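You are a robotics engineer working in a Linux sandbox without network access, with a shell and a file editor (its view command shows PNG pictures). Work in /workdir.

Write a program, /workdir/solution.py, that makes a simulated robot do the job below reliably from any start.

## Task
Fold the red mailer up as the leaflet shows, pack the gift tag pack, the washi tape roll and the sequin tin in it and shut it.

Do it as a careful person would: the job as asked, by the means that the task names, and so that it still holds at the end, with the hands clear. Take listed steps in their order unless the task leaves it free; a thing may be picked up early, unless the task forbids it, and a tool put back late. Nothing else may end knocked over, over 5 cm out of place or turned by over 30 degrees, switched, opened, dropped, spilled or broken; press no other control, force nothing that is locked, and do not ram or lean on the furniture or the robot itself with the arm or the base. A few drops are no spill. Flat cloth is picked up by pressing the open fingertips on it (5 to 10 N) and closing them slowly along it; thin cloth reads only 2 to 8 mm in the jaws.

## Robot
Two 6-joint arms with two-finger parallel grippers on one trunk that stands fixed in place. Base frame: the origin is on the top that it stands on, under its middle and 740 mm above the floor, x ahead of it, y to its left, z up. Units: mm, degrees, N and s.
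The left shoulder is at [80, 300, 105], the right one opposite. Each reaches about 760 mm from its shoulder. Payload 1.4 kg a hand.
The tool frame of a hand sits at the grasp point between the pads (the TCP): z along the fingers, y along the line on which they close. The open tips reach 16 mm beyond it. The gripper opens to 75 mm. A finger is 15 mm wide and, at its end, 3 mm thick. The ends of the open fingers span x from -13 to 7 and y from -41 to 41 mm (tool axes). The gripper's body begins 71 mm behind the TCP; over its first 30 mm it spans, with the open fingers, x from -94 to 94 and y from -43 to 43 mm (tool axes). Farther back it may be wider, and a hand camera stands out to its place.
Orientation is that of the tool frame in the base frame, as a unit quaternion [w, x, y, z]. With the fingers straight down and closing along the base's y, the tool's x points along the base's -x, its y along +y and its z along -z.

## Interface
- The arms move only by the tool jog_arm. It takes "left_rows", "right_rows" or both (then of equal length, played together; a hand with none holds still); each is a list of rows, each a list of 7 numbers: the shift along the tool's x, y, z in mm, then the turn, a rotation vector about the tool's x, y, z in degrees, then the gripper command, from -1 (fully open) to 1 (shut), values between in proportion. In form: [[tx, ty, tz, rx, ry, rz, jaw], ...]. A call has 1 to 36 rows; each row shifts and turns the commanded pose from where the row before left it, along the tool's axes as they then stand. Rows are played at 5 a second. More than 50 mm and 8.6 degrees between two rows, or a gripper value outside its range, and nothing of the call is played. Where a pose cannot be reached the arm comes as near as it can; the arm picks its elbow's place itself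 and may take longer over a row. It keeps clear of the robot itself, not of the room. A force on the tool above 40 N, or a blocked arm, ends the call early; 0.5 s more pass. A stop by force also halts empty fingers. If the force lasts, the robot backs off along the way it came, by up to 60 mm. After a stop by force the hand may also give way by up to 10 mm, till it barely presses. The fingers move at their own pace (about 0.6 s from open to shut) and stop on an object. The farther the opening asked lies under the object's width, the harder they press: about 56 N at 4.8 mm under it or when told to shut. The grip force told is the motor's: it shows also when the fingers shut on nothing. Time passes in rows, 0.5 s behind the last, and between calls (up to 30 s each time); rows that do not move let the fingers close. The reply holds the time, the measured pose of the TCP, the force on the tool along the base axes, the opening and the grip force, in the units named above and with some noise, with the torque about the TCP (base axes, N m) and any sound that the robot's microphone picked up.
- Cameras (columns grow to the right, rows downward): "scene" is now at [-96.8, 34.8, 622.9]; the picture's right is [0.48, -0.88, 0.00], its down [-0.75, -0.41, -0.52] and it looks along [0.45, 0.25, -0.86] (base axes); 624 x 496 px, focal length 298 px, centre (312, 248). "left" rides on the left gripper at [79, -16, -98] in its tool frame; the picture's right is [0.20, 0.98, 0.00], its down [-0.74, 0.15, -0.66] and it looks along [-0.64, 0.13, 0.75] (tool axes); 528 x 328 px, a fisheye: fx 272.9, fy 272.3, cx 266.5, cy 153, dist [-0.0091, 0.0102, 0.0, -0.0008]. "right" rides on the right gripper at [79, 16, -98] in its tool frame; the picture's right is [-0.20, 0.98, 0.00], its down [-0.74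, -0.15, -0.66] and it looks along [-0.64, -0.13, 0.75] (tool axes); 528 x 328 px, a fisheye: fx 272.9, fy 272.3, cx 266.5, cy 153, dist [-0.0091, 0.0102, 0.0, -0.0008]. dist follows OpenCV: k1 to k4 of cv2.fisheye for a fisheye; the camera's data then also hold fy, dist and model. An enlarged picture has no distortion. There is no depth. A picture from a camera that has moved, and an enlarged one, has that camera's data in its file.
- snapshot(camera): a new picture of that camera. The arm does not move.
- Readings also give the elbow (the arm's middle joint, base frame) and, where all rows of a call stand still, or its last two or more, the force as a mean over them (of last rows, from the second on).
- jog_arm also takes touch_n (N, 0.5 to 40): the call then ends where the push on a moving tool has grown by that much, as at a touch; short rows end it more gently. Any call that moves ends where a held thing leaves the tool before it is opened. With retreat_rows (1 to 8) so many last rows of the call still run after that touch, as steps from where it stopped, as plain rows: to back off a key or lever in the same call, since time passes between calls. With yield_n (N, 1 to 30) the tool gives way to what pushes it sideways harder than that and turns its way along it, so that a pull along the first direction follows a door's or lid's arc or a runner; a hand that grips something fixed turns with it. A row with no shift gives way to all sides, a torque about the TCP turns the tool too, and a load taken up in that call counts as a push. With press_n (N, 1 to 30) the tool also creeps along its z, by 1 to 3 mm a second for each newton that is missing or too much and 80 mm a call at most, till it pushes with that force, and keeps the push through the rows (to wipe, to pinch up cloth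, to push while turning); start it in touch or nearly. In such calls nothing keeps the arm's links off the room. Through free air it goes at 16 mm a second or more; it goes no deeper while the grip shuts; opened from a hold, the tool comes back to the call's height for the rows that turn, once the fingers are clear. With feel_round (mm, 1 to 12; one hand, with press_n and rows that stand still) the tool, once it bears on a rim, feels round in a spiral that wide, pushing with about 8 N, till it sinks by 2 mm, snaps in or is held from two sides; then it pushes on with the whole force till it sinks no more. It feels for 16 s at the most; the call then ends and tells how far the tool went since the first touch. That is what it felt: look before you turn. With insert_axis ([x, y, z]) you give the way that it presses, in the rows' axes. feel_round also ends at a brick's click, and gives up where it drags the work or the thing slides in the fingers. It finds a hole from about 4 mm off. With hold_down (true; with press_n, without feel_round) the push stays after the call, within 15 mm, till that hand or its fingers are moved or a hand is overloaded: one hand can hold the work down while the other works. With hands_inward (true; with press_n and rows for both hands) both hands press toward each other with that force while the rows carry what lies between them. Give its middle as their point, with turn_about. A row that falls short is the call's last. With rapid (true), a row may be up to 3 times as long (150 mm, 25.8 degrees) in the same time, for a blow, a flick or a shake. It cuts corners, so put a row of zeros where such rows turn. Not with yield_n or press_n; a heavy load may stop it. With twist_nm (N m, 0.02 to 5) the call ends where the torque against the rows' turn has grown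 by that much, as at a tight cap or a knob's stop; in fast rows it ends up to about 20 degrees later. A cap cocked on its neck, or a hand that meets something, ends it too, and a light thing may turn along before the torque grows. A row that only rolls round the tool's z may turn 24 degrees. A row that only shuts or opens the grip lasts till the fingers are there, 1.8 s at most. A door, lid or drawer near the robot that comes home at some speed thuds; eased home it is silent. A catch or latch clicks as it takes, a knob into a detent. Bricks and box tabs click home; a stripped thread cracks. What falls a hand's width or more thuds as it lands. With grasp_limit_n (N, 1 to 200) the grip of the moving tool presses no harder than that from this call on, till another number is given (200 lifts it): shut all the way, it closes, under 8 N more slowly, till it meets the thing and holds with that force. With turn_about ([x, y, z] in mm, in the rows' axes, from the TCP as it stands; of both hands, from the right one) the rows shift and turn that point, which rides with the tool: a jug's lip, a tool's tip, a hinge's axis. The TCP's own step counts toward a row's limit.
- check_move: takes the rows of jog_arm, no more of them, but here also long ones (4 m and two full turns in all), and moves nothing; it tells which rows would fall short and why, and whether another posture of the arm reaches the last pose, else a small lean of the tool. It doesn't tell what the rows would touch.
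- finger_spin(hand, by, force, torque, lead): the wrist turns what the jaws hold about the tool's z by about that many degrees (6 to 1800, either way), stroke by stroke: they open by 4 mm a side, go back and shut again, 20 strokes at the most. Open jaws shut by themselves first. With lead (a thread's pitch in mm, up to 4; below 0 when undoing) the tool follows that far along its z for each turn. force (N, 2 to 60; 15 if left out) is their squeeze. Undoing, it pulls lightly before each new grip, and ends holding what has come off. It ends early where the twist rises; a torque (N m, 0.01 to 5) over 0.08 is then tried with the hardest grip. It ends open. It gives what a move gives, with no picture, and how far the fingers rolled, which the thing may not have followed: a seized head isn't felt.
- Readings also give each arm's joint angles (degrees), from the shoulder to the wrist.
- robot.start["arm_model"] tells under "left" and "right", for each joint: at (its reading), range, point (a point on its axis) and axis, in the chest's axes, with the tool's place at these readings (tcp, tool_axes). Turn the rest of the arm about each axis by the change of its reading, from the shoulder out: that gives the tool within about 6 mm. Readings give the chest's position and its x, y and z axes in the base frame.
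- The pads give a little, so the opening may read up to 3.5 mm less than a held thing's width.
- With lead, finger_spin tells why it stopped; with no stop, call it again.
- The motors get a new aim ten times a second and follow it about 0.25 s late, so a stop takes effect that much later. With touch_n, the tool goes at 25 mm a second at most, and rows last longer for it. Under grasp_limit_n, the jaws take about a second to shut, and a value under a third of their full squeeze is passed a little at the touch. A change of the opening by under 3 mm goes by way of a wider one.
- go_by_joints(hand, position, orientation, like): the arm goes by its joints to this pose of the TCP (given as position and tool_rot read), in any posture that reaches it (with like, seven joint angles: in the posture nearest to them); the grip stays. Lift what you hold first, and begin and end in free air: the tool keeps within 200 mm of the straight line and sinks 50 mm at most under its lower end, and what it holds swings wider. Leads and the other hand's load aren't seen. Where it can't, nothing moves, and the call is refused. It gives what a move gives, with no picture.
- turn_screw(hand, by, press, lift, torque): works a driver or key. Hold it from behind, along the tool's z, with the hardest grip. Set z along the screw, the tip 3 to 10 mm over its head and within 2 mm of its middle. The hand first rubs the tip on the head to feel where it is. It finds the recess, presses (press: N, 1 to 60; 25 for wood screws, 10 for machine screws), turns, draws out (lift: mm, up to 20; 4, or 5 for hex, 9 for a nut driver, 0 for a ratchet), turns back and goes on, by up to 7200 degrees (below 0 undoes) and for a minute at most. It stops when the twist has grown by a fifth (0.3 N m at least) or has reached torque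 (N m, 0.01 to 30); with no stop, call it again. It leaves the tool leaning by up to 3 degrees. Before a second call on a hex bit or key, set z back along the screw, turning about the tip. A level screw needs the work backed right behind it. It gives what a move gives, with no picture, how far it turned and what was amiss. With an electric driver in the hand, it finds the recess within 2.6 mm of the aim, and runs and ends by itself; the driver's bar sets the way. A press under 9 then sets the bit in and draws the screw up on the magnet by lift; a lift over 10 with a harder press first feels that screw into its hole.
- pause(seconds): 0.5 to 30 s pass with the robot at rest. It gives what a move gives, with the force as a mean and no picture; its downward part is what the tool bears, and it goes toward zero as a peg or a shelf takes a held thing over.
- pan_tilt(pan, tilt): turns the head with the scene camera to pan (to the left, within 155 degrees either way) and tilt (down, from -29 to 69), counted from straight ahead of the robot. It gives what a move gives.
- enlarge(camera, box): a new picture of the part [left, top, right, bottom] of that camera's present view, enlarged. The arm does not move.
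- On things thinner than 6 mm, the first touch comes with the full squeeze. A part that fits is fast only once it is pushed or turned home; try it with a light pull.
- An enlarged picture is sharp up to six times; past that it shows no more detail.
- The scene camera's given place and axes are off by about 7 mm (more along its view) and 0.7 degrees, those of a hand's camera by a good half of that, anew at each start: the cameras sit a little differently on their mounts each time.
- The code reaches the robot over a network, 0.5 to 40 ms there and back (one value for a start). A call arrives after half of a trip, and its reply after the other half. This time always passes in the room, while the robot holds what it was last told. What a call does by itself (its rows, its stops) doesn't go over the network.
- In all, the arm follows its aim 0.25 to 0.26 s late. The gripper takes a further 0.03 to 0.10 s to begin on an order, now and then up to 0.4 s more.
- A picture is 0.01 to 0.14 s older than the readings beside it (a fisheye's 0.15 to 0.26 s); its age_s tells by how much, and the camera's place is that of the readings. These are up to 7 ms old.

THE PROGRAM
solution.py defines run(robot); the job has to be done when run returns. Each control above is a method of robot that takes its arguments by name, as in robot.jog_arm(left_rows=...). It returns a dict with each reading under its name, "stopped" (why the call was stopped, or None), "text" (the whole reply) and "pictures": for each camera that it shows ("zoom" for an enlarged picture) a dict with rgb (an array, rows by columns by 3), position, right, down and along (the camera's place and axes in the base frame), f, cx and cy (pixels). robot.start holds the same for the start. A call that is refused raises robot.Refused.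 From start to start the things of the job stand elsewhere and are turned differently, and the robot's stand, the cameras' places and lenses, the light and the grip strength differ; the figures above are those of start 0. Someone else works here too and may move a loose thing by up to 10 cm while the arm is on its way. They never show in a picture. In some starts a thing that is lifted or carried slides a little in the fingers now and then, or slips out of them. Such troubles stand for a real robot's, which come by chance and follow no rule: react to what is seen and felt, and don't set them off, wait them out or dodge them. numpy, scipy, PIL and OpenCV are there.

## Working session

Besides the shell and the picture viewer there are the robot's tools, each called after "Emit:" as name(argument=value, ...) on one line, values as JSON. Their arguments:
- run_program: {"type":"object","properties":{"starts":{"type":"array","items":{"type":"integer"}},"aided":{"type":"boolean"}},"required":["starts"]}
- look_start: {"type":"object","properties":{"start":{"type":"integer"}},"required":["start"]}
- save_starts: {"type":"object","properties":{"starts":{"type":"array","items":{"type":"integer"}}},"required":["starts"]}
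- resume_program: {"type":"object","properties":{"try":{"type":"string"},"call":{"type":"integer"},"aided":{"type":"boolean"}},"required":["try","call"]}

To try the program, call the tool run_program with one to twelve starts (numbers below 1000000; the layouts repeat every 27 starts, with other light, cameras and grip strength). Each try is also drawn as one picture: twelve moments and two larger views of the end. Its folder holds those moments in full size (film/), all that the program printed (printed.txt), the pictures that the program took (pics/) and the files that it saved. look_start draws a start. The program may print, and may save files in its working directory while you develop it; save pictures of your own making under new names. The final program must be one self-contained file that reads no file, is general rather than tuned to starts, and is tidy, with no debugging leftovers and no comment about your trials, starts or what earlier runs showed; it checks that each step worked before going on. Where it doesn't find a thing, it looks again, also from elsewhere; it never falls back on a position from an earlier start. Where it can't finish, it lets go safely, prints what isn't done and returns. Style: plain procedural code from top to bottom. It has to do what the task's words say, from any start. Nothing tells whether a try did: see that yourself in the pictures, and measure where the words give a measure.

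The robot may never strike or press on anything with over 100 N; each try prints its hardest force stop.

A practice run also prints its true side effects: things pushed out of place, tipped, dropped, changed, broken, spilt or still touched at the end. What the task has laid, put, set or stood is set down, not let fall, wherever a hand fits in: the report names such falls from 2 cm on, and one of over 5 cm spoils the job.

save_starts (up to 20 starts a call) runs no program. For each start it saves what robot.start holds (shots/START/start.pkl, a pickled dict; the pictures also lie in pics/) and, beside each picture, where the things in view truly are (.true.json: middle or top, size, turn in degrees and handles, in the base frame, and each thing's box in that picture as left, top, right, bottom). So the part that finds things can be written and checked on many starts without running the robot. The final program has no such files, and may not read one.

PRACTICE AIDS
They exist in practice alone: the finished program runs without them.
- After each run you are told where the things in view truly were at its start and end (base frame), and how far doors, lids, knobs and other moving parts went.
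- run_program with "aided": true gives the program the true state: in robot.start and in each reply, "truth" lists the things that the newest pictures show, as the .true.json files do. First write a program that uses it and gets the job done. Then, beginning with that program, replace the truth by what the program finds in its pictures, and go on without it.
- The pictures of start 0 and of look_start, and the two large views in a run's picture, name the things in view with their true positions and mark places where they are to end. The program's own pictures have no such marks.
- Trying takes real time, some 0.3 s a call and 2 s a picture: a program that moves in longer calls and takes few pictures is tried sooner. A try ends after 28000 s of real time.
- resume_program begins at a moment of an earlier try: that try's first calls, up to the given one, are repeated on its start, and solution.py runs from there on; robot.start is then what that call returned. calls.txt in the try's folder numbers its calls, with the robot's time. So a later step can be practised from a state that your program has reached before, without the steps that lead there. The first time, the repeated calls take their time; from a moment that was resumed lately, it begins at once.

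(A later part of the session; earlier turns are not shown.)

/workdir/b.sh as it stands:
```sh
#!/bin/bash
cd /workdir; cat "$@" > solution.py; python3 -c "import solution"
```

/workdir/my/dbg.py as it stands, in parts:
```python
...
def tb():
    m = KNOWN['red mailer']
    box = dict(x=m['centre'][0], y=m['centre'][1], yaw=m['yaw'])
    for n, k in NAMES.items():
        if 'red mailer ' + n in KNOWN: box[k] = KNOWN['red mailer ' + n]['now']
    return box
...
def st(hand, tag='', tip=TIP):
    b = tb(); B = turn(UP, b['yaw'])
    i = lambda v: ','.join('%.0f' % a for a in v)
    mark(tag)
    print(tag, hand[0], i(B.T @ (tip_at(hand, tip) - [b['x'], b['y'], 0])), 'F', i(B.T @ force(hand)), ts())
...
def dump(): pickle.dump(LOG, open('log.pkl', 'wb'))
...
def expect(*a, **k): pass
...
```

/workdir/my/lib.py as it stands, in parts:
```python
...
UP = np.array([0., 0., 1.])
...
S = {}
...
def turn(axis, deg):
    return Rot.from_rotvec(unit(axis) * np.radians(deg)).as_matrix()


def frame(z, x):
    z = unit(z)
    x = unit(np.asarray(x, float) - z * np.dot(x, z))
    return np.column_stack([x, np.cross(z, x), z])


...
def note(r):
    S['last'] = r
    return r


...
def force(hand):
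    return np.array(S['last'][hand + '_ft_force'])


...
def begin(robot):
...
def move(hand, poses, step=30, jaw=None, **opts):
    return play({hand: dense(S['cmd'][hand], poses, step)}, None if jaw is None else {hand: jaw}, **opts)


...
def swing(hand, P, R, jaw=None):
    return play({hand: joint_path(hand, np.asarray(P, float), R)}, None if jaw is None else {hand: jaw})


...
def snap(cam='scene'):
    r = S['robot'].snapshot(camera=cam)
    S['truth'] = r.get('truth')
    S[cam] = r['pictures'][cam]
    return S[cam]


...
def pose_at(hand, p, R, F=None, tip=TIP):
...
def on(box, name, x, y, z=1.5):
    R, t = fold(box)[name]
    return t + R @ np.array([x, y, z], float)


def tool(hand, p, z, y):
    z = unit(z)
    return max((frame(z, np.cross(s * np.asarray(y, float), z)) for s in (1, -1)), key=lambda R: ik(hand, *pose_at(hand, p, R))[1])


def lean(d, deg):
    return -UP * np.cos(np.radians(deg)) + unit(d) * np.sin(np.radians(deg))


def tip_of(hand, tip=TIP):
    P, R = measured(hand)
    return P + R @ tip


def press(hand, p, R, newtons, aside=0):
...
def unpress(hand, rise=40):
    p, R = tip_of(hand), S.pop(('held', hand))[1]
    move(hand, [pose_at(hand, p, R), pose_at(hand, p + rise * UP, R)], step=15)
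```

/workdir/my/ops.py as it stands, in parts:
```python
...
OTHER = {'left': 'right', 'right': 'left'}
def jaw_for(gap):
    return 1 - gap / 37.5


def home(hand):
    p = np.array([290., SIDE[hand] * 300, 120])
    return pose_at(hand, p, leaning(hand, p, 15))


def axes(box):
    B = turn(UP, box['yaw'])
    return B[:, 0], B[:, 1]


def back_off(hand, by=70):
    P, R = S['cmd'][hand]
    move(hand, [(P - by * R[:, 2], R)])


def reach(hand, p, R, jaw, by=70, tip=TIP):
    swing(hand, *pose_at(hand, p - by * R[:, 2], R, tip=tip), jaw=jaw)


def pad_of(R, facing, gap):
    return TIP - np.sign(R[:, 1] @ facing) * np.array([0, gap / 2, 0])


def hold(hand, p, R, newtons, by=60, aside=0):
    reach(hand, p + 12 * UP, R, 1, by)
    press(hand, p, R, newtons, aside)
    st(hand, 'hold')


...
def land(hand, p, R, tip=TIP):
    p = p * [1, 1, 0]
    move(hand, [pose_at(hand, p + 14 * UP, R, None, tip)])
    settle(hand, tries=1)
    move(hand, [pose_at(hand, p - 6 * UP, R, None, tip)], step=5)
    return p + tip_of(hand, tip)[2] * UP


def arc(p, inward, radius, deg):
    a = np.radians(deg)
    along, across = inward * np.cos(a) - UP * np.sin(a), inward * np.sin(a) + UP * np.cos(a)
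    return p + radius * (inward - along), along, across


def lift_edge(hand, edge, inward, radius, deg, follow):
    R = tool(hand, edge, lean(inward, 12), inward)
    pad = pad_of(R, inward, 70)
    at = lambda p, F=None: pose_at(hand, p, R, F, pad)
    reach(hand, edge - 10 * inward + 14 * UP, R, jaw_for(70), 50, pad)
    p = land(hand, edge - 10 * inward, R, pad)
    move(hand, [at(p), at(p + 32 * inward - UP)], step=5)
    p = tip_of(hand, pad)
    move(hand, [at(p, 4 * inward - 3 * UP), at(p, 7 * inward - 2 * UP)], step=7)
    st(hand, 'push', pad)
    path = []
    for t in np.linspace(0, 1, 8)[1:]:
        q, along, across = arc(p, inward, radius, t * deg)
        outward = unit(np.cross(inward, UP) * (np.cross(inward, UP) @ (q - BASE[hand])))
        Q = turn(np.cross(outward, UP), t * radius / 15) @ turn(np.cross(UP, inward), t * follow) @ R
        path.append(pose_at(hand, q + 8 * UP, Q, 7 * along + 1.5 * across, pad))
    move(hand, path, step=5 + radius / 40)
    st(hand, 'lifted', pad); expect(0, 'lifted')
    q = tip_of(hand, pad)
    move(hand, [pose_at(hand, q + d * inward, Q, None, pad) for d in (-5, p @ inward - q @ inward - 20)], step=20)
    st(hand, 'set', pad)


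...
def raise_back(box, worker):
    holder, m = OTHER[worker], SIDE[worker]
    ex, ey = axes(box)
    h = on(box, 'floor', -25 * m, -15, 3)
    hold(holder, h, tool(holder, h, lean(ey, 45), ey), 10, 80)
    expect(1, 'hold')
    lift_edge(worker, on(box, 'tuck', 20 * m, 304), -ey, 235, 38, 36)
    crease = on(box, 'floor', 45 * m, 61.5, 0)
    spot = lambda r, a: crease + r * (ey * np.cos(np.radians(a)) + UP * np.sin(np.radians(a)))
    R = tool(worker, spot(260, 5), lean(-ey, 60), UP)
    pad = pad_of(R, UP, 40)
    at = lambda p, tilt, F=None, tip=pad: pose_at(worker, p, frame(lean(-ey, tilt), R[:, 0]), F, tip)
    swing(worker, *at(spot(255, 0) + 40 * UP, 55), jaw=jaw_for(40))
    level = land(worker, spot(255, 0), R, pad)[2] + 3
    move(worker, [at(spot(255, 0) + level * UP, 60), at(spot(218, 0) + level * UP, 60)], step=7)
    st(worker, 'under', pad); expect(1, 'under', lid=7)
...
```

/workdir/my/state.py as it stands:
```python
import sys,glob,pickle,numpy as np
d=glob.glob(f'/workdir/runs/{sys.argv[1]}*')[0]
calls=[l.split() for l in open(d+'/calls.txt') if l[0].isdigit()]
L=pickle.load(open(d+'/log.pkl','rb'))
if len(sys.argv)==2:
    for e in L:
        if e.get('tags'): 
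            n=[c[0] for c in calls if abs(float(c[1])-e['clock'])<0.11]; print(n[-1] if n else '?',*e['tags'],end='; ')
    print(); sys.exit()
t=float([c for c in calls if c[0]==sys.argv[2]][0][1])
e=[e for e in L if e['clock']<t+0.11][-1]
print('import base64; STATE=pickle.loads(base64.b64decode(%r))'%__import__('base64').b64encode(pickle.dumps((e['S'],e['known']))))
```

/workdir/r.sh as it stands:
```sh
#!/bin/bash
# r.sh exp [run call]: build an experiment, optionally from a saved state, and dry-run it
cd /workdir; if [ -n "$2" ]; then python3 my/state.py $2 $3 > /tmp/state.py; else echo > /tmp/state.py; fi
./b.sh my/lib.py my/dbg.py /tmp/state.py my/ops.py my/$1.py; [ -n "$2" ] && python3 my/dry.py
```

```bash
cd /workdir; sed -i 's/t \* radius \/ 15/t * radius \/ 10/; s/-ey, 235, 38, 36)/-ey, 235, 36, 32)/' my/ops.py; ./r.sh e14 033 58 | grep -e '!!' -e UNR -e lifted
```

```text
lifted | l q=[-14   2 143  21 -43 -20] sl=32 | fing+1/front 9, rack/front 1, body/front -1 | r q=[ 51  13  88  81 -30  56] sl=7 |  | self l.cam-upper 90
!! line 530 right fing-1 z=-8
```

Emit:
resume_program(try="033_start0", call=58, aided=true)

```text
start 0: the program ran to its end; ended at 172 s after 32 calls; force stops 0; side effects: none; picture: runs/041_start0/film.png
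truly, at the start (base frame, mm): red mailer middle [210.0, 154.0, 2.0], turned 111.0 degrees; gift tag pack middle [198.0, 640.0, 14.0], turned 37.0 degrees; red mailer inside top [206.0, 153.0, 3.0], turned 111.0 degrees; washi tape roll middle [248.0, 565.0, 14.0], turned 34.0 degrees; sequin tin middle [299.0, 491.0, 14.0], turned 34.0 degrees; red mailer right front ear middle [252.0, 302.0, 2.0], turned to -0.0 degrees (shut 90.0, open 0.0); red mailer front wall middle [297.0, 188.0, 2.0], turned to 0.0 degrees (shut 90.0, open 0.0); red mailer left front ear middle [340.0, 73.0, 2.0], turned to -0.0 degrees (shut 90.0, open 0.0); red mailer right outer wall middle [163.0, 276.0, 2.0], turned to 0.0 degrees (shut 90.0, open 0.0); red mailer right wall top middle [150.0, 310.0, 2.0], turned to 0.0 degrees (shut 90.0, open 0.0); red mailer right inner wall middle [137.0, 343.0, 2.0], turned to 0.0 degrees (shut 90.0, open 0.0); red mailer left inner wall middle [282.0, -35.0, 2.0], turned to 0.0 degrees (shut 90.0, open 0.0); red mailer left outer wall middle [257.0, 32.0, 2.0], turned to 0.0 degrees (shut 90.0, open 0.0); small kit board middle [248.0, 565.0, 3.0], turned 34.0 degrees; red mailer left wall top middle [269.0, -2.0, 2.0], turned to 0.0 degrees (shut 90.0, open 0.0); red mailer right back ear middle [79.0, 235.0, 2.0], turned to 0.0 degrees (shut 90.0, open 0.0)
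truly, at the end (base frame, mm): red mailer middle [270.0, 89.0, 2.0], turned -180.0 degrees; gift tag pack middle [198.0, 640.0, 14.0], turned 37.0 degrees; red mailer inside top [270.0, 85.0, 3.0], turned -180.0 degrees; washi tape roll middle [248.0, 565.0, 14.0], turned 34.0 degrees; sequin tin middle [299.0, 491.0, 14.0], turned 34.0 degrees; red mailer front wall middle [270.0, 178.0, 19.0], turned to 33.6 degrees (shut 90.0, open 0.0); red mailer right front ear middle [148.0, 174.0, 23.0], turned to 11.6 degrees (shut 90.0, open 0.0); red mailer right outer wall middle [139.0, 89.0, 2.0], turned to 0.0 degrees (shut 90.0, open 0.0); red mailer left front ear middle [392.0, 177.0, 19.0], turned to -0.0 degrees (shut 90.0, open 0.0); red mailer right wall top middle [103.0, 89.0, 2.0], turned to -0.0 degrees (shut 90.0, open 0.0); red mailer back wall middle [270.0, -4.0, 10.0], turned to 15.1 degrees (shut 90.0, open 0.0); red mailer left outer wall middle [401.0, 90.0, 2.0], turned to 0.0 degrees (shut 90.0, open 0.0); red mailer right inner wall middle [68.0, 89.0, 2.0], turned to 0.0 degrees (shut 90.0, open 0.0); red mailer lid middle [270.0, -27.0, 78.0], turned to 82.0 degrees (shut 90.0, open 0.0); red mailer right back ear middle [148.0, -2.0, 10.0], turned to 0.1 degrees (shut 90.0, open 0.0); red mailer right lid wing middle [159.0, -28.0, 79.0], turned to -1.3 degrees (shut 90.0, open 0.0)
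truly, parts that move: red mailer right front ear turns from 90 (shut) to 0 (open) degrees: -0 at the start, -0 to 11.7 on the way, 11.6 at the end; red mailer front wall turns from 90 (shut) to 0 (open) degrees: 0 at the start, 0 to 44.5 on the way, 33.6 at the end; red mailer left front ear turns from 90 (shut) to 0 (open) degrees: -0 at the start, -0 to -0 on the way, -0 at the end; red mailer right outer wall turns from 90 (shut) to 0 (open) degrees: 0 at the start, 0 to 0 on the way, 0 at the end; red mailer right wall top turns from 90 (shut) to 0 (open) degrees: 0 at the start, 0 to 0 on the way, -0 at the end; red mailer right inner wall turns from 90 (shut) to 0 (open) degrees: 0 at the start, 0 to 0 on the way, 0 at the end; red mailer left inner wall turns from 90 (shut) to 0 (open) degrees: 0 at the start, 0 to 0 on the way, 0 at the end; red mailer left outer wall turns from 90 (shut) to 0 (open) degrees: 0 at the start, 0 to 0.2 on the way, 0 at the end
hold l 25,-29,2 F -1,-0,12 (270,89,180) F32 fe+12
push r -17,300,1 F -3,6,8 (270,89,180) F32 fe+12
lifted r -16,243,138 F 3,7,1 (270,89,180) F32 B6 L40 T6 fe+12
set r -14,319,133 F -1,-3,-0 (270,89,180) F32 L10 fe+12
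under r -46,274,10 F -2,2,-0 (270,89,180) F32 L10 fe+12
up r -48,130,202 F -0,1,-0 (270,89,180) F32 B45 L39 T1 fe+12
set r -45,313,74 F -1,-1,-0 (270,89,180) F31 B11 L12 T1 fe+12
upright r -46,41,71 F 4,4,3 (270,89,180) F31 B40 L126 T-3 fe+12
over r -48,22,69 F 1,7,5 (270,89,180) F31 B38 L130 T-10 fe+12
over r -48,15,62 F 1,7,7 (270,89,180) F31 B42 L132 T-26 fe+12
over r -45,-2,55 F 4,3,6 (270,89,180) F31 B43 L136 T-26 fe+12 w+-1
30s r -46,-3,55 F 1,3,6 (270,89,180) F31 B43 L136 T-26 fe+12 w+-3 w--3
free r -42,193,93 F 1,-0,-1 (270,89,180) F31 B15 L82 T-14 fe+12 w+-3 w--1
end l 32,-86,66 F 0,2,-2 (270,89,-180) F34 B15 L82 T-14 fe+12 w+-1 w--1
```

```bash
cd /workdir; python3 - <<'E'
s=open('my/ops.py').read()
a=s.index("    crease = on(box, 'floor', 45 * m, 61.5, 0)")
s=s[:a]+'''    crease = on(box, 'floor', 15 * m, 61.5, 0)
    spot = lambda r, a: crease + r * (ey * np.cos(np.radians(a)) + UP * np.sin(np.radians(a)))
    R = tool(worker, spot(260, 5), lean(-ey, 55), UP)
    at = lambda p, tilt, F=None: pose_at(worker, p, frame(lean(-ey, tilt), R[:, 0]), F)
    swing(worker, *at(spot(258, 0) + 40 * UP, 52), jaw=1)
    level = land(worker, spot(258, 0), frame(lean(-ey, 52), R[:, 0]))[2] + 3
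    move(worker, [at(spot(258, 0) + level * UP, 52), at(spot(225, 0) + level * UP, 54)], step=7)
    st(worker, 'under'); expect(0, 'under', lid=7)
    move(worker, [at(spot(r, a), t) for r, a, t in [(220, 10, 62), (205, 25, 68), (180, 40, 72), (140, 50, 72), (100, 52, 70), (70, 46, 68), (50, 40, 66)]], step=15)
    st(worker, 'low'); expect(0, 'low', back=40, lid=20)
    for a, t, n in [(65, 64, 5), (90, 60, 5), (115, 55, 6), (135, 48, 7), (147, 42, 9)]:
        move(worker, [at(spot(48, a), t, n * arc(crease, -ey, 1, a)[2])], step=8)
        st(worker, 'over'); expect(0, 'over', back=a, lid=0)
    snap()
    note(S['robot'].pause(seconds=10)); st(worker, '10s')
    move(worker, [at(spot(r, a), t) for r, a, t in [(52, 115, 52), (55, 85, 58), (75, 55, 60), (140, 30, 55)]], step=15)
    st(worker, 'free'); expect(0, 'free', back=80)
'''
s=s.replace("-ey, 235, 36, 32)","-ey, 235, 30, 28)").replace("h = on(box, 'floor', -25 * m, -15, 3)\n    hold(holder, h, tool(holder, h, lean(ey, 45), ey), 10, 80)\n    expect(1, 'hold')","h = on(box, 'floor', -10 * m, -15, 3)\n    hold(holder, h, tool(holder, h, lean(ey, 43), ey), 14, 80)\n    expect(0, 'hold')")
open('my/ops.py','w').write(s)
E
./r.sh e14 033 58 | cut -c1-230
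```

```text
hold | l q=[-15   4 139  23 -41 -20] sl=36 | fing+1/front 12, rack/front 4, rack/front ear-1 11, body/front 1, body/front ear-1 10 | r q=[  0 -15 114  65   0   0] sl=23 |  | self r.cam-upper 74
lifted | l q=[-15   4 139  23 -41 -20] sl=36 | fing+1/front 12, rack/front 4, rack/front ear-1 11, body/front 1, body/front ear-1 10 | r q=[ 49   7  98  72 -28  51] sl=16 |  | self l.cam-upper 101
under | l q=[-15   4 139  23 -41 -20] sl=36 | fing+1/front 12, rack/front 4, rack/front ear-1 11, body/front 1, body/front ear-1 10 | r q=[ -7  19 130  41  53 -13] sl=35 | body/table 10, fing+1/tuck 1, fing-1/tuck 10 | self r.cam-
low | l q=[-15   4 139  23 -41 -20] sl=36 | fing+1/front 12, rack/front 4, rack/front ear-1 11, body/front 1, body/front ear-1 10 | r q=[ 26  16 140 -21  55  51] sl=33 | fing+1/back -1, fing+1/lid -1, fing-1/back -0, fing-1/lid 4,
over | l q=[-15   4 139  23 -41 -20] sl=36 | fing+1/front 12, rack/front 4, rack/front ear-1 11, body/front 1, body/front ear-1 10 | r q=[ 30  14 137 -17  51  53] sl=37 | fing+1/back -1, fing+1/lid 5, fing-1/back -1, fing-1/lid 11
over | l q=[-15   4 139  23 -41 -20] sl=36 | fing+1/front 12, rack/front 4, rack/front ear-1 11, body/front 1, body/front ear-1 10 | r q=[ 34  14 132 -10  46  53] sl=42 | fing+1/back -1, fing+1/lid 9, fing-1/back -1 | self l.fing-
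over | l q=[-15   4 139  23 -41 -20] sl=36 | fing+1/front 12, rack/front 4, rack/front ear-1 11, body/front 1, body/front ear-1 10 | r q=[ 38  16 126  -3  40  54] sl=48 | fing+1/back -1, fing-1/back -1 | self l.fing-r.fing 39
over | l q=[-15   4 139  23 -41 -20] sl=36 | fing+1/front 12, rack/front 4, rack/front ear-1 11, body/front 1, body/lid 1, body/front ear-1 10, body/wing-1 2, wrist/tuck -1, m5/tuck 6 | r q=[ 41  18 119   6  34  53] sl=54 | fing+1
over | l q=[-15   4 139  23 -41 -20] sl=36 | fing+1/front 12, fing-1/lid -1, fing-1/wing-1 2, rack/front 4, rack/lid -1, rack/front ear-1 11, rack/wing-1 2, body/front 1, body/lid -0, body/tuck 9, body/front ear-1 10, body/wing-1 
free | l q=[-15   4 139  23 -41 -20] sl=36 | fing+1/front 12, rack/front 4, rack/front ear-1 11, body/front 1, body/front ear-1 10 | r q=[ 14   3 131  28  53  23] sl=35 |  | self l.cam-upper 101
calls 25 rows 145
```

Emit:
resume_program(try="033_start0", call=58, aided=true)

```text
start 0: the program ran to its end; ended at 147 s after 32 calls; force stops 0; side effects: none; picture: runs/042_start0/film.png
truly, at the start (base frame, mm): red mailer middle [210.0, 154.0, 2.0], turned 111.0 degrees; gift tag pack middle [198.0, 640.0, 14.0], turned 37.0 degrees; red mailer inside top [206.0, 153.0, 3.0], turned 111.0 degrees; washi tape roll middle [248.0, 565.0, 14.0], turned 34.0 degrees; sequin tin middle [299.0, 491.0, 14.0], turned 34.0 degrees; red mailer right front ear middle [252.0, 302.0, 2.0], turned to -0.0 degrees (shut 90.0, open 0.0); red mailer front wall middle [297.0, 188.0, 2.0], turned to 0.0 degrees (shut 90.0, open 0.0); red mailer left front ear middle [340.0, 73.0, 2.0], turned to -0.0 degrees (shut 90.0, open 0.0); red mailer right outer wall middle [163.0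, 276.0, 2.0], turned to 0.0 degrees (shut 90.0, open 0.0); red mailer right wall top middle [150.0, 310.0, 2.0], turned to 0.0 degrees (shut 90.0, open 0.0); red mailer right inner wall middle [137.0, 343.0, 2.0], turned to 0.0 degrees (shut 90.0, open 0.0); red mailer left inner wall middle [282.0, -35.0, 2.0], turned to 0.0 degrees (shut 90.0, open 0.0); red mailer left outer wall middle [257.0, 32.0, 2.0], turned to 0.0 degrees (shut 90.0, open 0.0); small kit board middle [248.0, 565.0, 3.0], turned 34.0 degrees; red mailer left wall top middle [269.0, -2.0, 2.0], turned to 0.0 degrees (shut 90.0, open 0.0); red mailer right back ear middle [79.0, 235.0, 2.0], turned to 0.0 degrees (shut 90.0, open 0.0)
truly, at the end (base frame, mm): red mailer middle [270.0, 94.0, 2.0], turned -179.0 degrees; gift tag pack middle [198.0, 640.0, 14.0], turned 37.0 degrees; red mailer inside top [270.0, 90.0, 3.0], turned -179.0 degrees; washi tape roll middle [248.0, 565.0, 14.0], turned 34.0 degrees; sequin tin middle [299.0, 491.0, 14.0], turned 34.0 degrees; red mailer front wall middle [269.0, 182.0, 20.0], turned to 34.4 degrees (shut 90.0, open 0.0); red mailer right front ear middle [147.0, 176.0, 24.0], turned to 11.5 degrees (shut 90.0, open 0.0); red mailer left front ear middle [391.0, 182.0, 19.0], turned to 0.0 degrees (shut 90.0, open 0.0); red mailer right outer wall middle [139.0, 92.0, 2.0], turned to 0.6 degrees (shut 90.0, open 0.0); red mailer tuck flap middle [273.0, -182.0, 2.0], turned to 1.0 degrees (shut 90.0, open 0.0); red mailer left outer wall middle [401.0, 95.0, 2.0], turned to 0.1 degrees (shut 90.0, open 0.0); red mailer right wall top middle [103.0, 92.0, 2.0], turned to -0.0 degrees (shut 90.0, open 0.0); red mailer back wall middle [271.0, -1.0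, 2.0], turned to 0.1 degrees (shut 90.0, open 0.0); red mailer left wall top middle [437.0, 96.0, 2.0], turned to -0.0 degrees (shut 90.0, open 0.0); red mailer right inner wall middle [68.0, 91.0, 3.0], turned to 0.0 degrees (shut 90.0, open 0.0); red mailer right back ear middle [149.0, -1.0, 2.0], turned to 0.3 degrees (shut 90.0, open 0.0)
truly, parts that move: red mailer right front ear turns from 90 (shut) to 0 (open) degrees: -0 at the start, -0 to 11.7 on the way, 11.5 at the end; red mailer front wall turns from 90 (shut) to 0 (open) degrees: 0 at the start, 0 to 44.5 on the way, 34.4 at the end; red mailer left front ear turns from 90 (shut) to 0 (open) degrees: -0 at the start, -0 to -0 on the way, 0 at the end; red mailer right outer wall turns from 90 (shut) to 0 (open) degrees: 0 at the start, 0 to 0.7 on the way, 0.6 at the end; red mailer right wall top turns from 90 (shut) to 0 (open) degrees: 0 at the start, 0 to 0 on the way, -0 at the end; red mailer right inner wall turns from 90 (shut) to 0 (open) degrees: 0 at the start, 0 to 0 on the way, 0 at the end; red mailer left inner wall turns from 90 (shut) to 0 (open) degrees: 0 at the start, 0 to 0 on the way, 0 at the end; red mailer left outer wall turns from 90 (shut) to 0 (open) degrees: 0 at the start, 0 to 0.2 on the way, 0.1 at the end
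hold l 10,-27,1 F -2,-1,16 (270,90,180) F35 fe+12
push r -18,300,1 F -1,5,6 (270,90,180) F35 fe+12
lifted r -23,227,112 F 0,2,-1 (270,90,180) F34 fe+12
set r -20,318,108 F -1,-2,0 (270,90,180) F34 fe+12
under r -16,303,8 F 0,20,10 (270,93,-180) F34 fe+12
low r -12,95,37 F 2,1,0 (270,94,-179) F34 fe+12
over r -16,70,58 F -0,-0,-2 (270,94,-179) F34 fe+12
over r -14,50,57 F 0,2,-1 (270,94,-179) F34 fe+12
over r -13,32,50 F 2,1,1 (270,94,-179) F34 fe+12
over r -11,24,28 F 1,-0,-0 (270,94,-179) F34 fe+12
over r -8,24,10 F 1,2,1 (270,94,-179) F34 fe+12
10s r -7,23,10 F 1,2,1 (270,94,-179) F34 fe+12
free r -10,179,65 F 1,-1,-3 (270,94,-179) F34 fe+12
end l 12,-80,66 F 1,2,-1 (270,94,-179) F34 fe+12
```

```bash
cd /workdir; cat > my/e14.py <<'E'
def run(robot):
    begin(robot); S['strict']=0; b=tb(); ex,ey=axes(b); w=hand='right'; inward=-ey
    unpress('left',12); h=on(b,'floor',10,-15,3); press('left',h,tool('left',h,lean(ey,40),ey),19,4*ey)
    edge=on(b,'tuck',-30,304); R=tool(w,edge,lean(-ey,12),ey); pad = pad_of(R, inward, 70)
    reach(w, edge + 12 * ey + 12 * UP, R, jaw_for(70), 50, pad)
    for N,fol,step in [(n,f,s) for n in (7,10,13) for f,s in ((0,10),(1,10),(1,4))]:
      print(N,fol,step,end=': ')
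      for x in (-45,-20,10):
        b=tb(); ex,ey=axes(b); edge=on(b,'tuck',x,304); inward=-ey
        at = lambda p, F=None: pose_at(hand, p, R, F, pad)
        p = land(hand, edge - 10 * inward, R, pad)
        move(hand, [at(p), at(p + 32 * inward - UP)], step=5)
        p = tip_of(hand, pad)
        move(hand, [at(p, 4 * inward - 3 * UP), at(p, N * inward - 2 * UP)], step=7); z=tip_of(hand,pad)[2]
        path=[]
        for t in np.linspace(0, 1, 6)[1:]:
            q, along, across = arc(p, inward, 235, t * 16)
            path.append(pose_at(hand, q + 8 * UP, turn(np.cross(UP, inward), t * 15*fol+1e-6) @ R, N * along + 1.5 * across, pad))
        move(hand, path, step=step); snap()
        print('z%.1f h%.0f N%.0f'%(z,on(tb(),'tuck',0,304)[2],force(w)@ey),end=' ')
        q=tip_of(w,pad); move(w, [at(q + 15 * ey+5*UP),at(edge+15*ey+45*UP)], step=20); snap(); print('r%.0f'%on(tb(),'tuck',0,304)[2],end=' | ')
      print()
E
./r.sh e14 033 63 | grep '!!'
```

```text
(no output)
```

Emit:
resume_program(try="033_start0", call=63, aided=true)

```text
start 0: the program ran to its end; ended at 420 s after 247 calls; force stops 0; side effects: parcel is still touched; picture: runs/043_start0/film.png
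truly, at the start (base frame, mm): red mailer middle [210.0, 154.0, 2.0], turned 111.0 degrees; gift tag pack middle [198.0, 640.0, 14.0], turned 37.0 degrees; red mailer inside top [206.0, 153.0, 3.0], turned 111.0 degrees; washi tape roll middle [248.0, 565.0, 14.0], turned 34.0 degrees; sequin tin middle [299.0, 491.0, 14.0], turned 34.0 degrees; red mailer right front ear middle [252.0, 302.0, 2.0], turned to -0.0 degrees (shut 90.0, open 0.0); red mailer front wall middle [297.0, 188.0, 2.0], turned to 0.0 degrees (shut 90.0, open 0.0); red mailer left front ear middle [340.0, 73.0, 2.0], turned to -0.0 degrees (shut 90.0, open 0.0); red mailer right outer wall middle [163.0, 276.0, 2.0], turned to 0.0 degrees (shut 90.0, open 0.0); red mailer right wall top middle [150.0, 310.0, 2.0], turned to 0.0 degrees (shut 90.0, open 0.0); red mailer right inner wall middle [137.0, 343.0, 2.0], turned to 0.0 degrees (shut 90.0, open 0.0); red mailer left inner wall middle [282.0, -35.0, 2.0], turned to 0.0 degrees (shut 90.0, open 0.0); red mailer left outer wall middle [257.0, 32.0, 2.0], turned to 0.0 degrees (shut 90.0, open 0.0); small kit board middle [248.0, 565.0, 3.0], turned 34.0 degrees; red mailer left wall top middle [269.0, -2.0, 2.0], turned to 0.0 degrees (shut 90.0, open 0.0); red mailer right back ear middle [79.0, 235.0, 2.0], turned to 0.0 degrees (shut 90.0, open 0.0)
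truly, at the end (base frame, mm): red mailer middle [270.0, 90.0, 2.0], turned -178.0 degrees; gift tag pack middle [198.0, 640.0, 14.0], turned 37.0 degrees; red mailer inside top [270.0, 86.0, 3.0], turned -178.0 degrees; sequin tin middle [299.0, 491.0, 14.0], turned 34.0 degrees; red mailer front wall middle [267.0, 178.0, 20.0], turned to 34.1 degrees (shut 90.0, open 0.0); red mailer tuck flap middle [281.0, -185.0, 2.0], turned to 0.7 degrees (shut 90.0, open 0.0); red mailer back wall middle [274.0, -4.0, 2.0], turned to 0.5 degrees (shut 90.0, open 0.0); red mailer lid middle [277.0, -97.0, 2.0], turned to -0.8 degrees (shut 90.0, open 0.0); red mailer right outer wall middle [139.0, 85.0, 2.0], turned to 0.0 degrees (shut 90.0, open 0.0); red mailer right front ear middle [145.0, 169.0, 23.0], turned to 11.3 degrees (shut 90.0, open 0.0); red mailer left outer wall middle [401.0, 95.0, 2.0], turned to 0.0 degrees (shut 90.0, open 0.0); red mailer left front ear middle [389.0, 182.0, 19.0], turned to -0.0 degrees (shut 90.0, open 0.0); red mailer right lid wing middle [166.0, -102.0, 2.0], turned to -0.0 degrees (shut 90.0, open 0.0); red mailer right wall top middle [103.0, 83.0, 2.0], turned to -0.0 degrees (shut 90.0, open 0.0); red mailer right back ear middle [151.0, -8.0, 2.0], turned to 0.0 degrees (shut 90.0, open 0.0); red mailer left lid wing middle [388.0, -93.0, 2.0], turned to -0.0 degrees (shut 90.0, open 0.0)
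truly, parts that move: red mailer right front ear turns from 90 (shut) to 0 (open) degrees: -0 at the start, -0 to 11.7 on the way, 11.3 at the end; red mailer front wall turns from 90 (shut) to 0 (open) degrees: 0 at the start, 0 to 34.1 on the way, 34.1 at the end; red mailer left front ear turns from 90 (shut) to 0 (open) degrees: -0 at the start, -0 to -0 on the way, -0 at the end; red mailer right outer wall turns from 90 (shut) to 0 (open) degrees: 0 at the start, 0 to 0 on the way, 0 at the end; red mailer right wall top turns from 90 (shut) to 0 (open) degrees: 0 at the start, 0 to 0 on the way, -0 at the end; red mailer right inner wall turns from 90 (shut) to 0 (open) degrees: 0 at the start, 0 to 0 on the way, 0 at the end; red mailer left inner wall turns from 90 (shut) to 0 (open) degrees: 0 at the start, 0 to 0 on the way, 0 at the end; red mailer left outer wall turns from 90 (shut) to 0 (open) degrees: 0 at the start, 0 to 0 on the way, 0 at the end
7 0 10: z1.6 h63 N5 r2 | z1.7 h3 N0 r3 | z1.8 h70 N6 r2 | 
7 1 10: z1.7 h76 N7 r2 | z1.6 h76 N7 r2 | z1.8 h74 N8 r2 | 
7 1 4: z1.5 h77 N8 r2 | z1.8 h76 N7 r3 | z1.8 h75 N6 r2 | 
10 0 10: z1.7 h66 N6 r2 | z1.8 h68 N8 r2 | z1.8 h69 N8 r2 | 
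10 1 10: z1.8 h77 N10 r2 | z1.9 h76 N10 r3 | z1.8 h76 N9 r2 | 
10 1 4: z1.9 h77 N10 r2 | z1.9 h78 N10 r1 | z2.2 h75 N10 r2 | 
13 0 10: z1.9 h68 N9 r2 | z1.8 h65 N9 r2 | z2.1 h71 N9 r2 | 
13 1 10: z2.0 h76 N11 r2 | z1.9 h2 N1 r2 | z1.9 h77 N11 r2 | 
13 1 4: z1.9 h77 N11 r2 | z2.0 h2 N1 r2 | z2.3 h75 N11 r2 |
```

```bash
cd /workdir; python3 - <<'E'
s=open('my/ops.py').read()
s=s.replace("at(p, 7 * inward - 2 * UP)], step=7)","at(p, 9 * inward - 2 * UP)], step=7)").replace("Q, 7 * along + 1.5 * across, pad","Q, 9 * along + 1.5 * across, pad")
s=s.replace("    lift_edge(worker, on(box, 'tuck', 20 * m, 304), -ey, 235, 30, 28)\n","    for attempt in range(4):\n        lift_edge(worker, on(tb(), 'tuck', 20 * m, 304), -ey, 220, 32, 32); snap()\n        if DRY or on(tb(), 'tuck', 0, 304)[2] > 9: break\n")
s=s.replace("lean(ey, 43), ey), 14, 80)","lean(ey, 43), ey), 18, 80, 4 * ey)")
open('my/ops.py','w').write(s)
E
./r.sh e14 033 58 >/dev/null; cat > my/e14.py <<'E'
def run(robot):
    begin(robot); snap(); W='left'
    raise_back(tb(),OTHER[W])
    swing(OTHER[W],*home(OTHER[W])); unpress(W,15); back_off(W,80); snap(); st(W,'end')
    dump()
E
./r.sh e14 033 58 | grep -e '!!' -e UNR
```

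```text
Traceback (most recent call last):
  File "/workdir/my/dry.py", line 57, in <module>
    M.run(rob); print('calls',rob.calls,'rows',rob.rows)
    ~~~~~^^^^^
  File "/workdir/solution.py", line 526, in run
    unpress('left',12); h=on(b,'floor',10,-15,3); press('left',h,tool('left',h,lean(ey,40),ey),19,4*ey)
    ~~~~~~~^^^^^^^^^^^
  File "/workdir/solution.py", line 288, in unpress
    p, R = tip_of(hand), S.pop(('held', hand))[1]
                         ~~~~~^^^^^^^^^^^^^^^^
KeyError: ('held', 'left')
```

Emit:
resume_program(try="033_start0", call=58, aided=true)

```text
start 0: the program ran to its end; ended at 132 s after 30 calls; force stops 1, the hardest at 40 N; side effects: parcel front is still touched; picture: runs/044_start0/film.png
truly, at the start (base frame, mm): red mailer middle [210.0, 154.0, 2.0], turned 111.0 degrees; gift tag pack middle [198.0, 640.0, 14.0], turned 37.0 degrees; red mailer inside top [206.0, 153.0, 3.0], turned 111.0 degrees; washi tape roll middle [248.0, 565.0, 14.0], turned 34.0 degrees; sequin tin middle [299.0, 491.0, 14.0], turned 34.0 degrees; red mailer right front ear middle [252.0, 302.0, 2.0], turned to -0.0 degrees (shut 90.0, open 0.0); red mailer front wall middle [297.0, 188.0, 2.0], turned to 0.0 degrees (shut 90.0, open 0.0); red mailer left front ear middle [340.0, 73.0, 2.0], turned to -0.0 degrees (shut 90.0, open 0.0); red mailer right outer wall middle [163.0, 276.0, 2.0], turned to 0.0 degrees (shut 90.0, open 0.0); red mailer right wall top middle [150.0, 310.0, 2.0], turned to 0.0 degrees (shut 90.0, open 0.0); red mailer right inner wall middle [137.0, 343.0, 2.0], turned to 0.0 degrees (shut 90.0, open 0.0); red mailer left inner wall middle [282.0, -35.0, 2.0], turned to 0.0 degrees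 (shut 90.0, open 0.0); red mailer left outer wall middle [257.0, 32.0, 2.0], turned to 0.0 degrees (shut 90.0, open 0.0); small kit board middle [248.0, 565.0, 3.0], turned 34.0 degrees; red mailer left wall top middle [269.0, -2.0, 2.0], turned to 0.0 degrees (shut 90.0, open 0.0); red mailer right back ear middle [79.0, 235.0, 2.0], turned to 0.0 degrees (shut 90.0, open 0.0)
truly, at the end (base frame, mm): red mailer middle [268.0, 96.0, 2.0], turned -180.0 degrees; gift tag pack middle [198.0, 640.0, 14.0], turned 37.0 degrees; red mailer inside top [268.0, 92.0, 3.0], turned -180.0 degrees; washi tape roll middle [248.0, 565.0, 14.0], turned 34.0 degrees; sequin tin middle [299.0, 491.0, 14.0], turned 34.0 degrees; red mailer tuck flap middle [269.0, -176.0, 30.0], turned to 0.8 degrees (shut 90.0, open 0.0); red mailer front wall middle [268.0, 184.0, 20.0], turned to 35.3 degrees (shut 90.0, open 0.0); red mailer lid middle [269.0, -89.0, 13.0], turned to 11.1 degrees (shut 90.0, open 0.0); red mailer back wall middle [268.0, 2.0, 2.0], turned to -0.0 degrees (shut 90.0, open 0.0); red mailer right outer wall middle [137.0, 96.0, 2.0], turned to -0.0 degrees (shut 90.0, open 0.0); red mailer right front ear middle [146.0, 180.0, 24.0], turned to 11.6 degrees (shut 90.0, open 0.0); red mailer left outer wall middle [399.0, 96.0, 2.0], turned to -0.0 degrees (shut 90.0, open 0.0); red mailer left front ear middle [391.0, 183.0, 20.0], turned to 0.0 degrees (shut 90.0, open 0.0); red mailer left lid wing middle [380.0, -90.0, 14.0], turned to 0.9 degrees (shut 90.0, open 0.0); red mailer right wall top middle [102.0, 96.0, 2.0], turned to 0.0 degrees (shut 90.0, open 0.0); red mailer right back ear middle [146.0, 4.0, 2.0], turned to 0.1 degrees (shut 90.0, open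 0.0)
truly, parts that move: red mailer right front ear turns from 90 (shut) to 0 (open) degrees: -0 at the start, -0 to 11.7 on the way, 11.6 at the end; red mailer front wall turns from 90 (shut) to 0 (open) degrees: 0 at the start, 0 to 44.5 on the way, 35.3 at the end; red mailer left front ear turns from 90 (shut) to 0 (open) degrees: -0 at the start, -0 to -0 on the way, 0 at the end; red mailer right outer wall turns from 90 (shut) to 0 (open) degrees: 0 at the start, 0 to 0 on the way, -0 at the end; red mailer right wall top turns from 90 (shut) to 0 (open) degrees: 0 at the start, 0 to 0 on the way, 0 at the end; red mailer right inner wall turns from 90 (shut) to 0 (open) degrees: 0 at the start, 0 to 0 on the way, 0 at the end; red mailer left inner wall turns from 90 (shut) to 0 (open) degrees: 0 at the start, 0 to 0 on the way, 0 at the end; red mailer left outer wall turns from 90 (shut) to 0 (open) degrees: 0 at the start, 0 to 0.2 on the way, -0 at the end
hold l 10,-25,1 F -4,-7,22 (270,91,180) F36 fe+12
push r -16,300,2 F -2,7,6 (270,91,180) F36 fe+12
lifted r -24,216,107 F 1,2,-1 (270,91,180) F36 T1 fe+12
set r -20,318,100 F -1,-3,0 (270,91,180) F36 T1 fe+12
push r -18,300,2 F 1,6,5 (269,91,180) F36 T1 fe+12
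lifted r -18,260,118 F -0,5,3 (269,91,-180) F35 B5 L34 T6 fe+12
set r -16,323,114 F -1,-1,1 (269,91,-180) F35 L8 fe+12
STOP stopped in row 8 (right hand): the force on the tool passed its limit at 40 N (the readings are from after the stop); the commanded pose is now the measured one []
 l 9,-16,6 F 0,-0,-1 (268,96,-180) F35 L11 fe+12
 r -20,293,13 F -0,0,-0 (268,96,-180) F35 L11 fe+12
```

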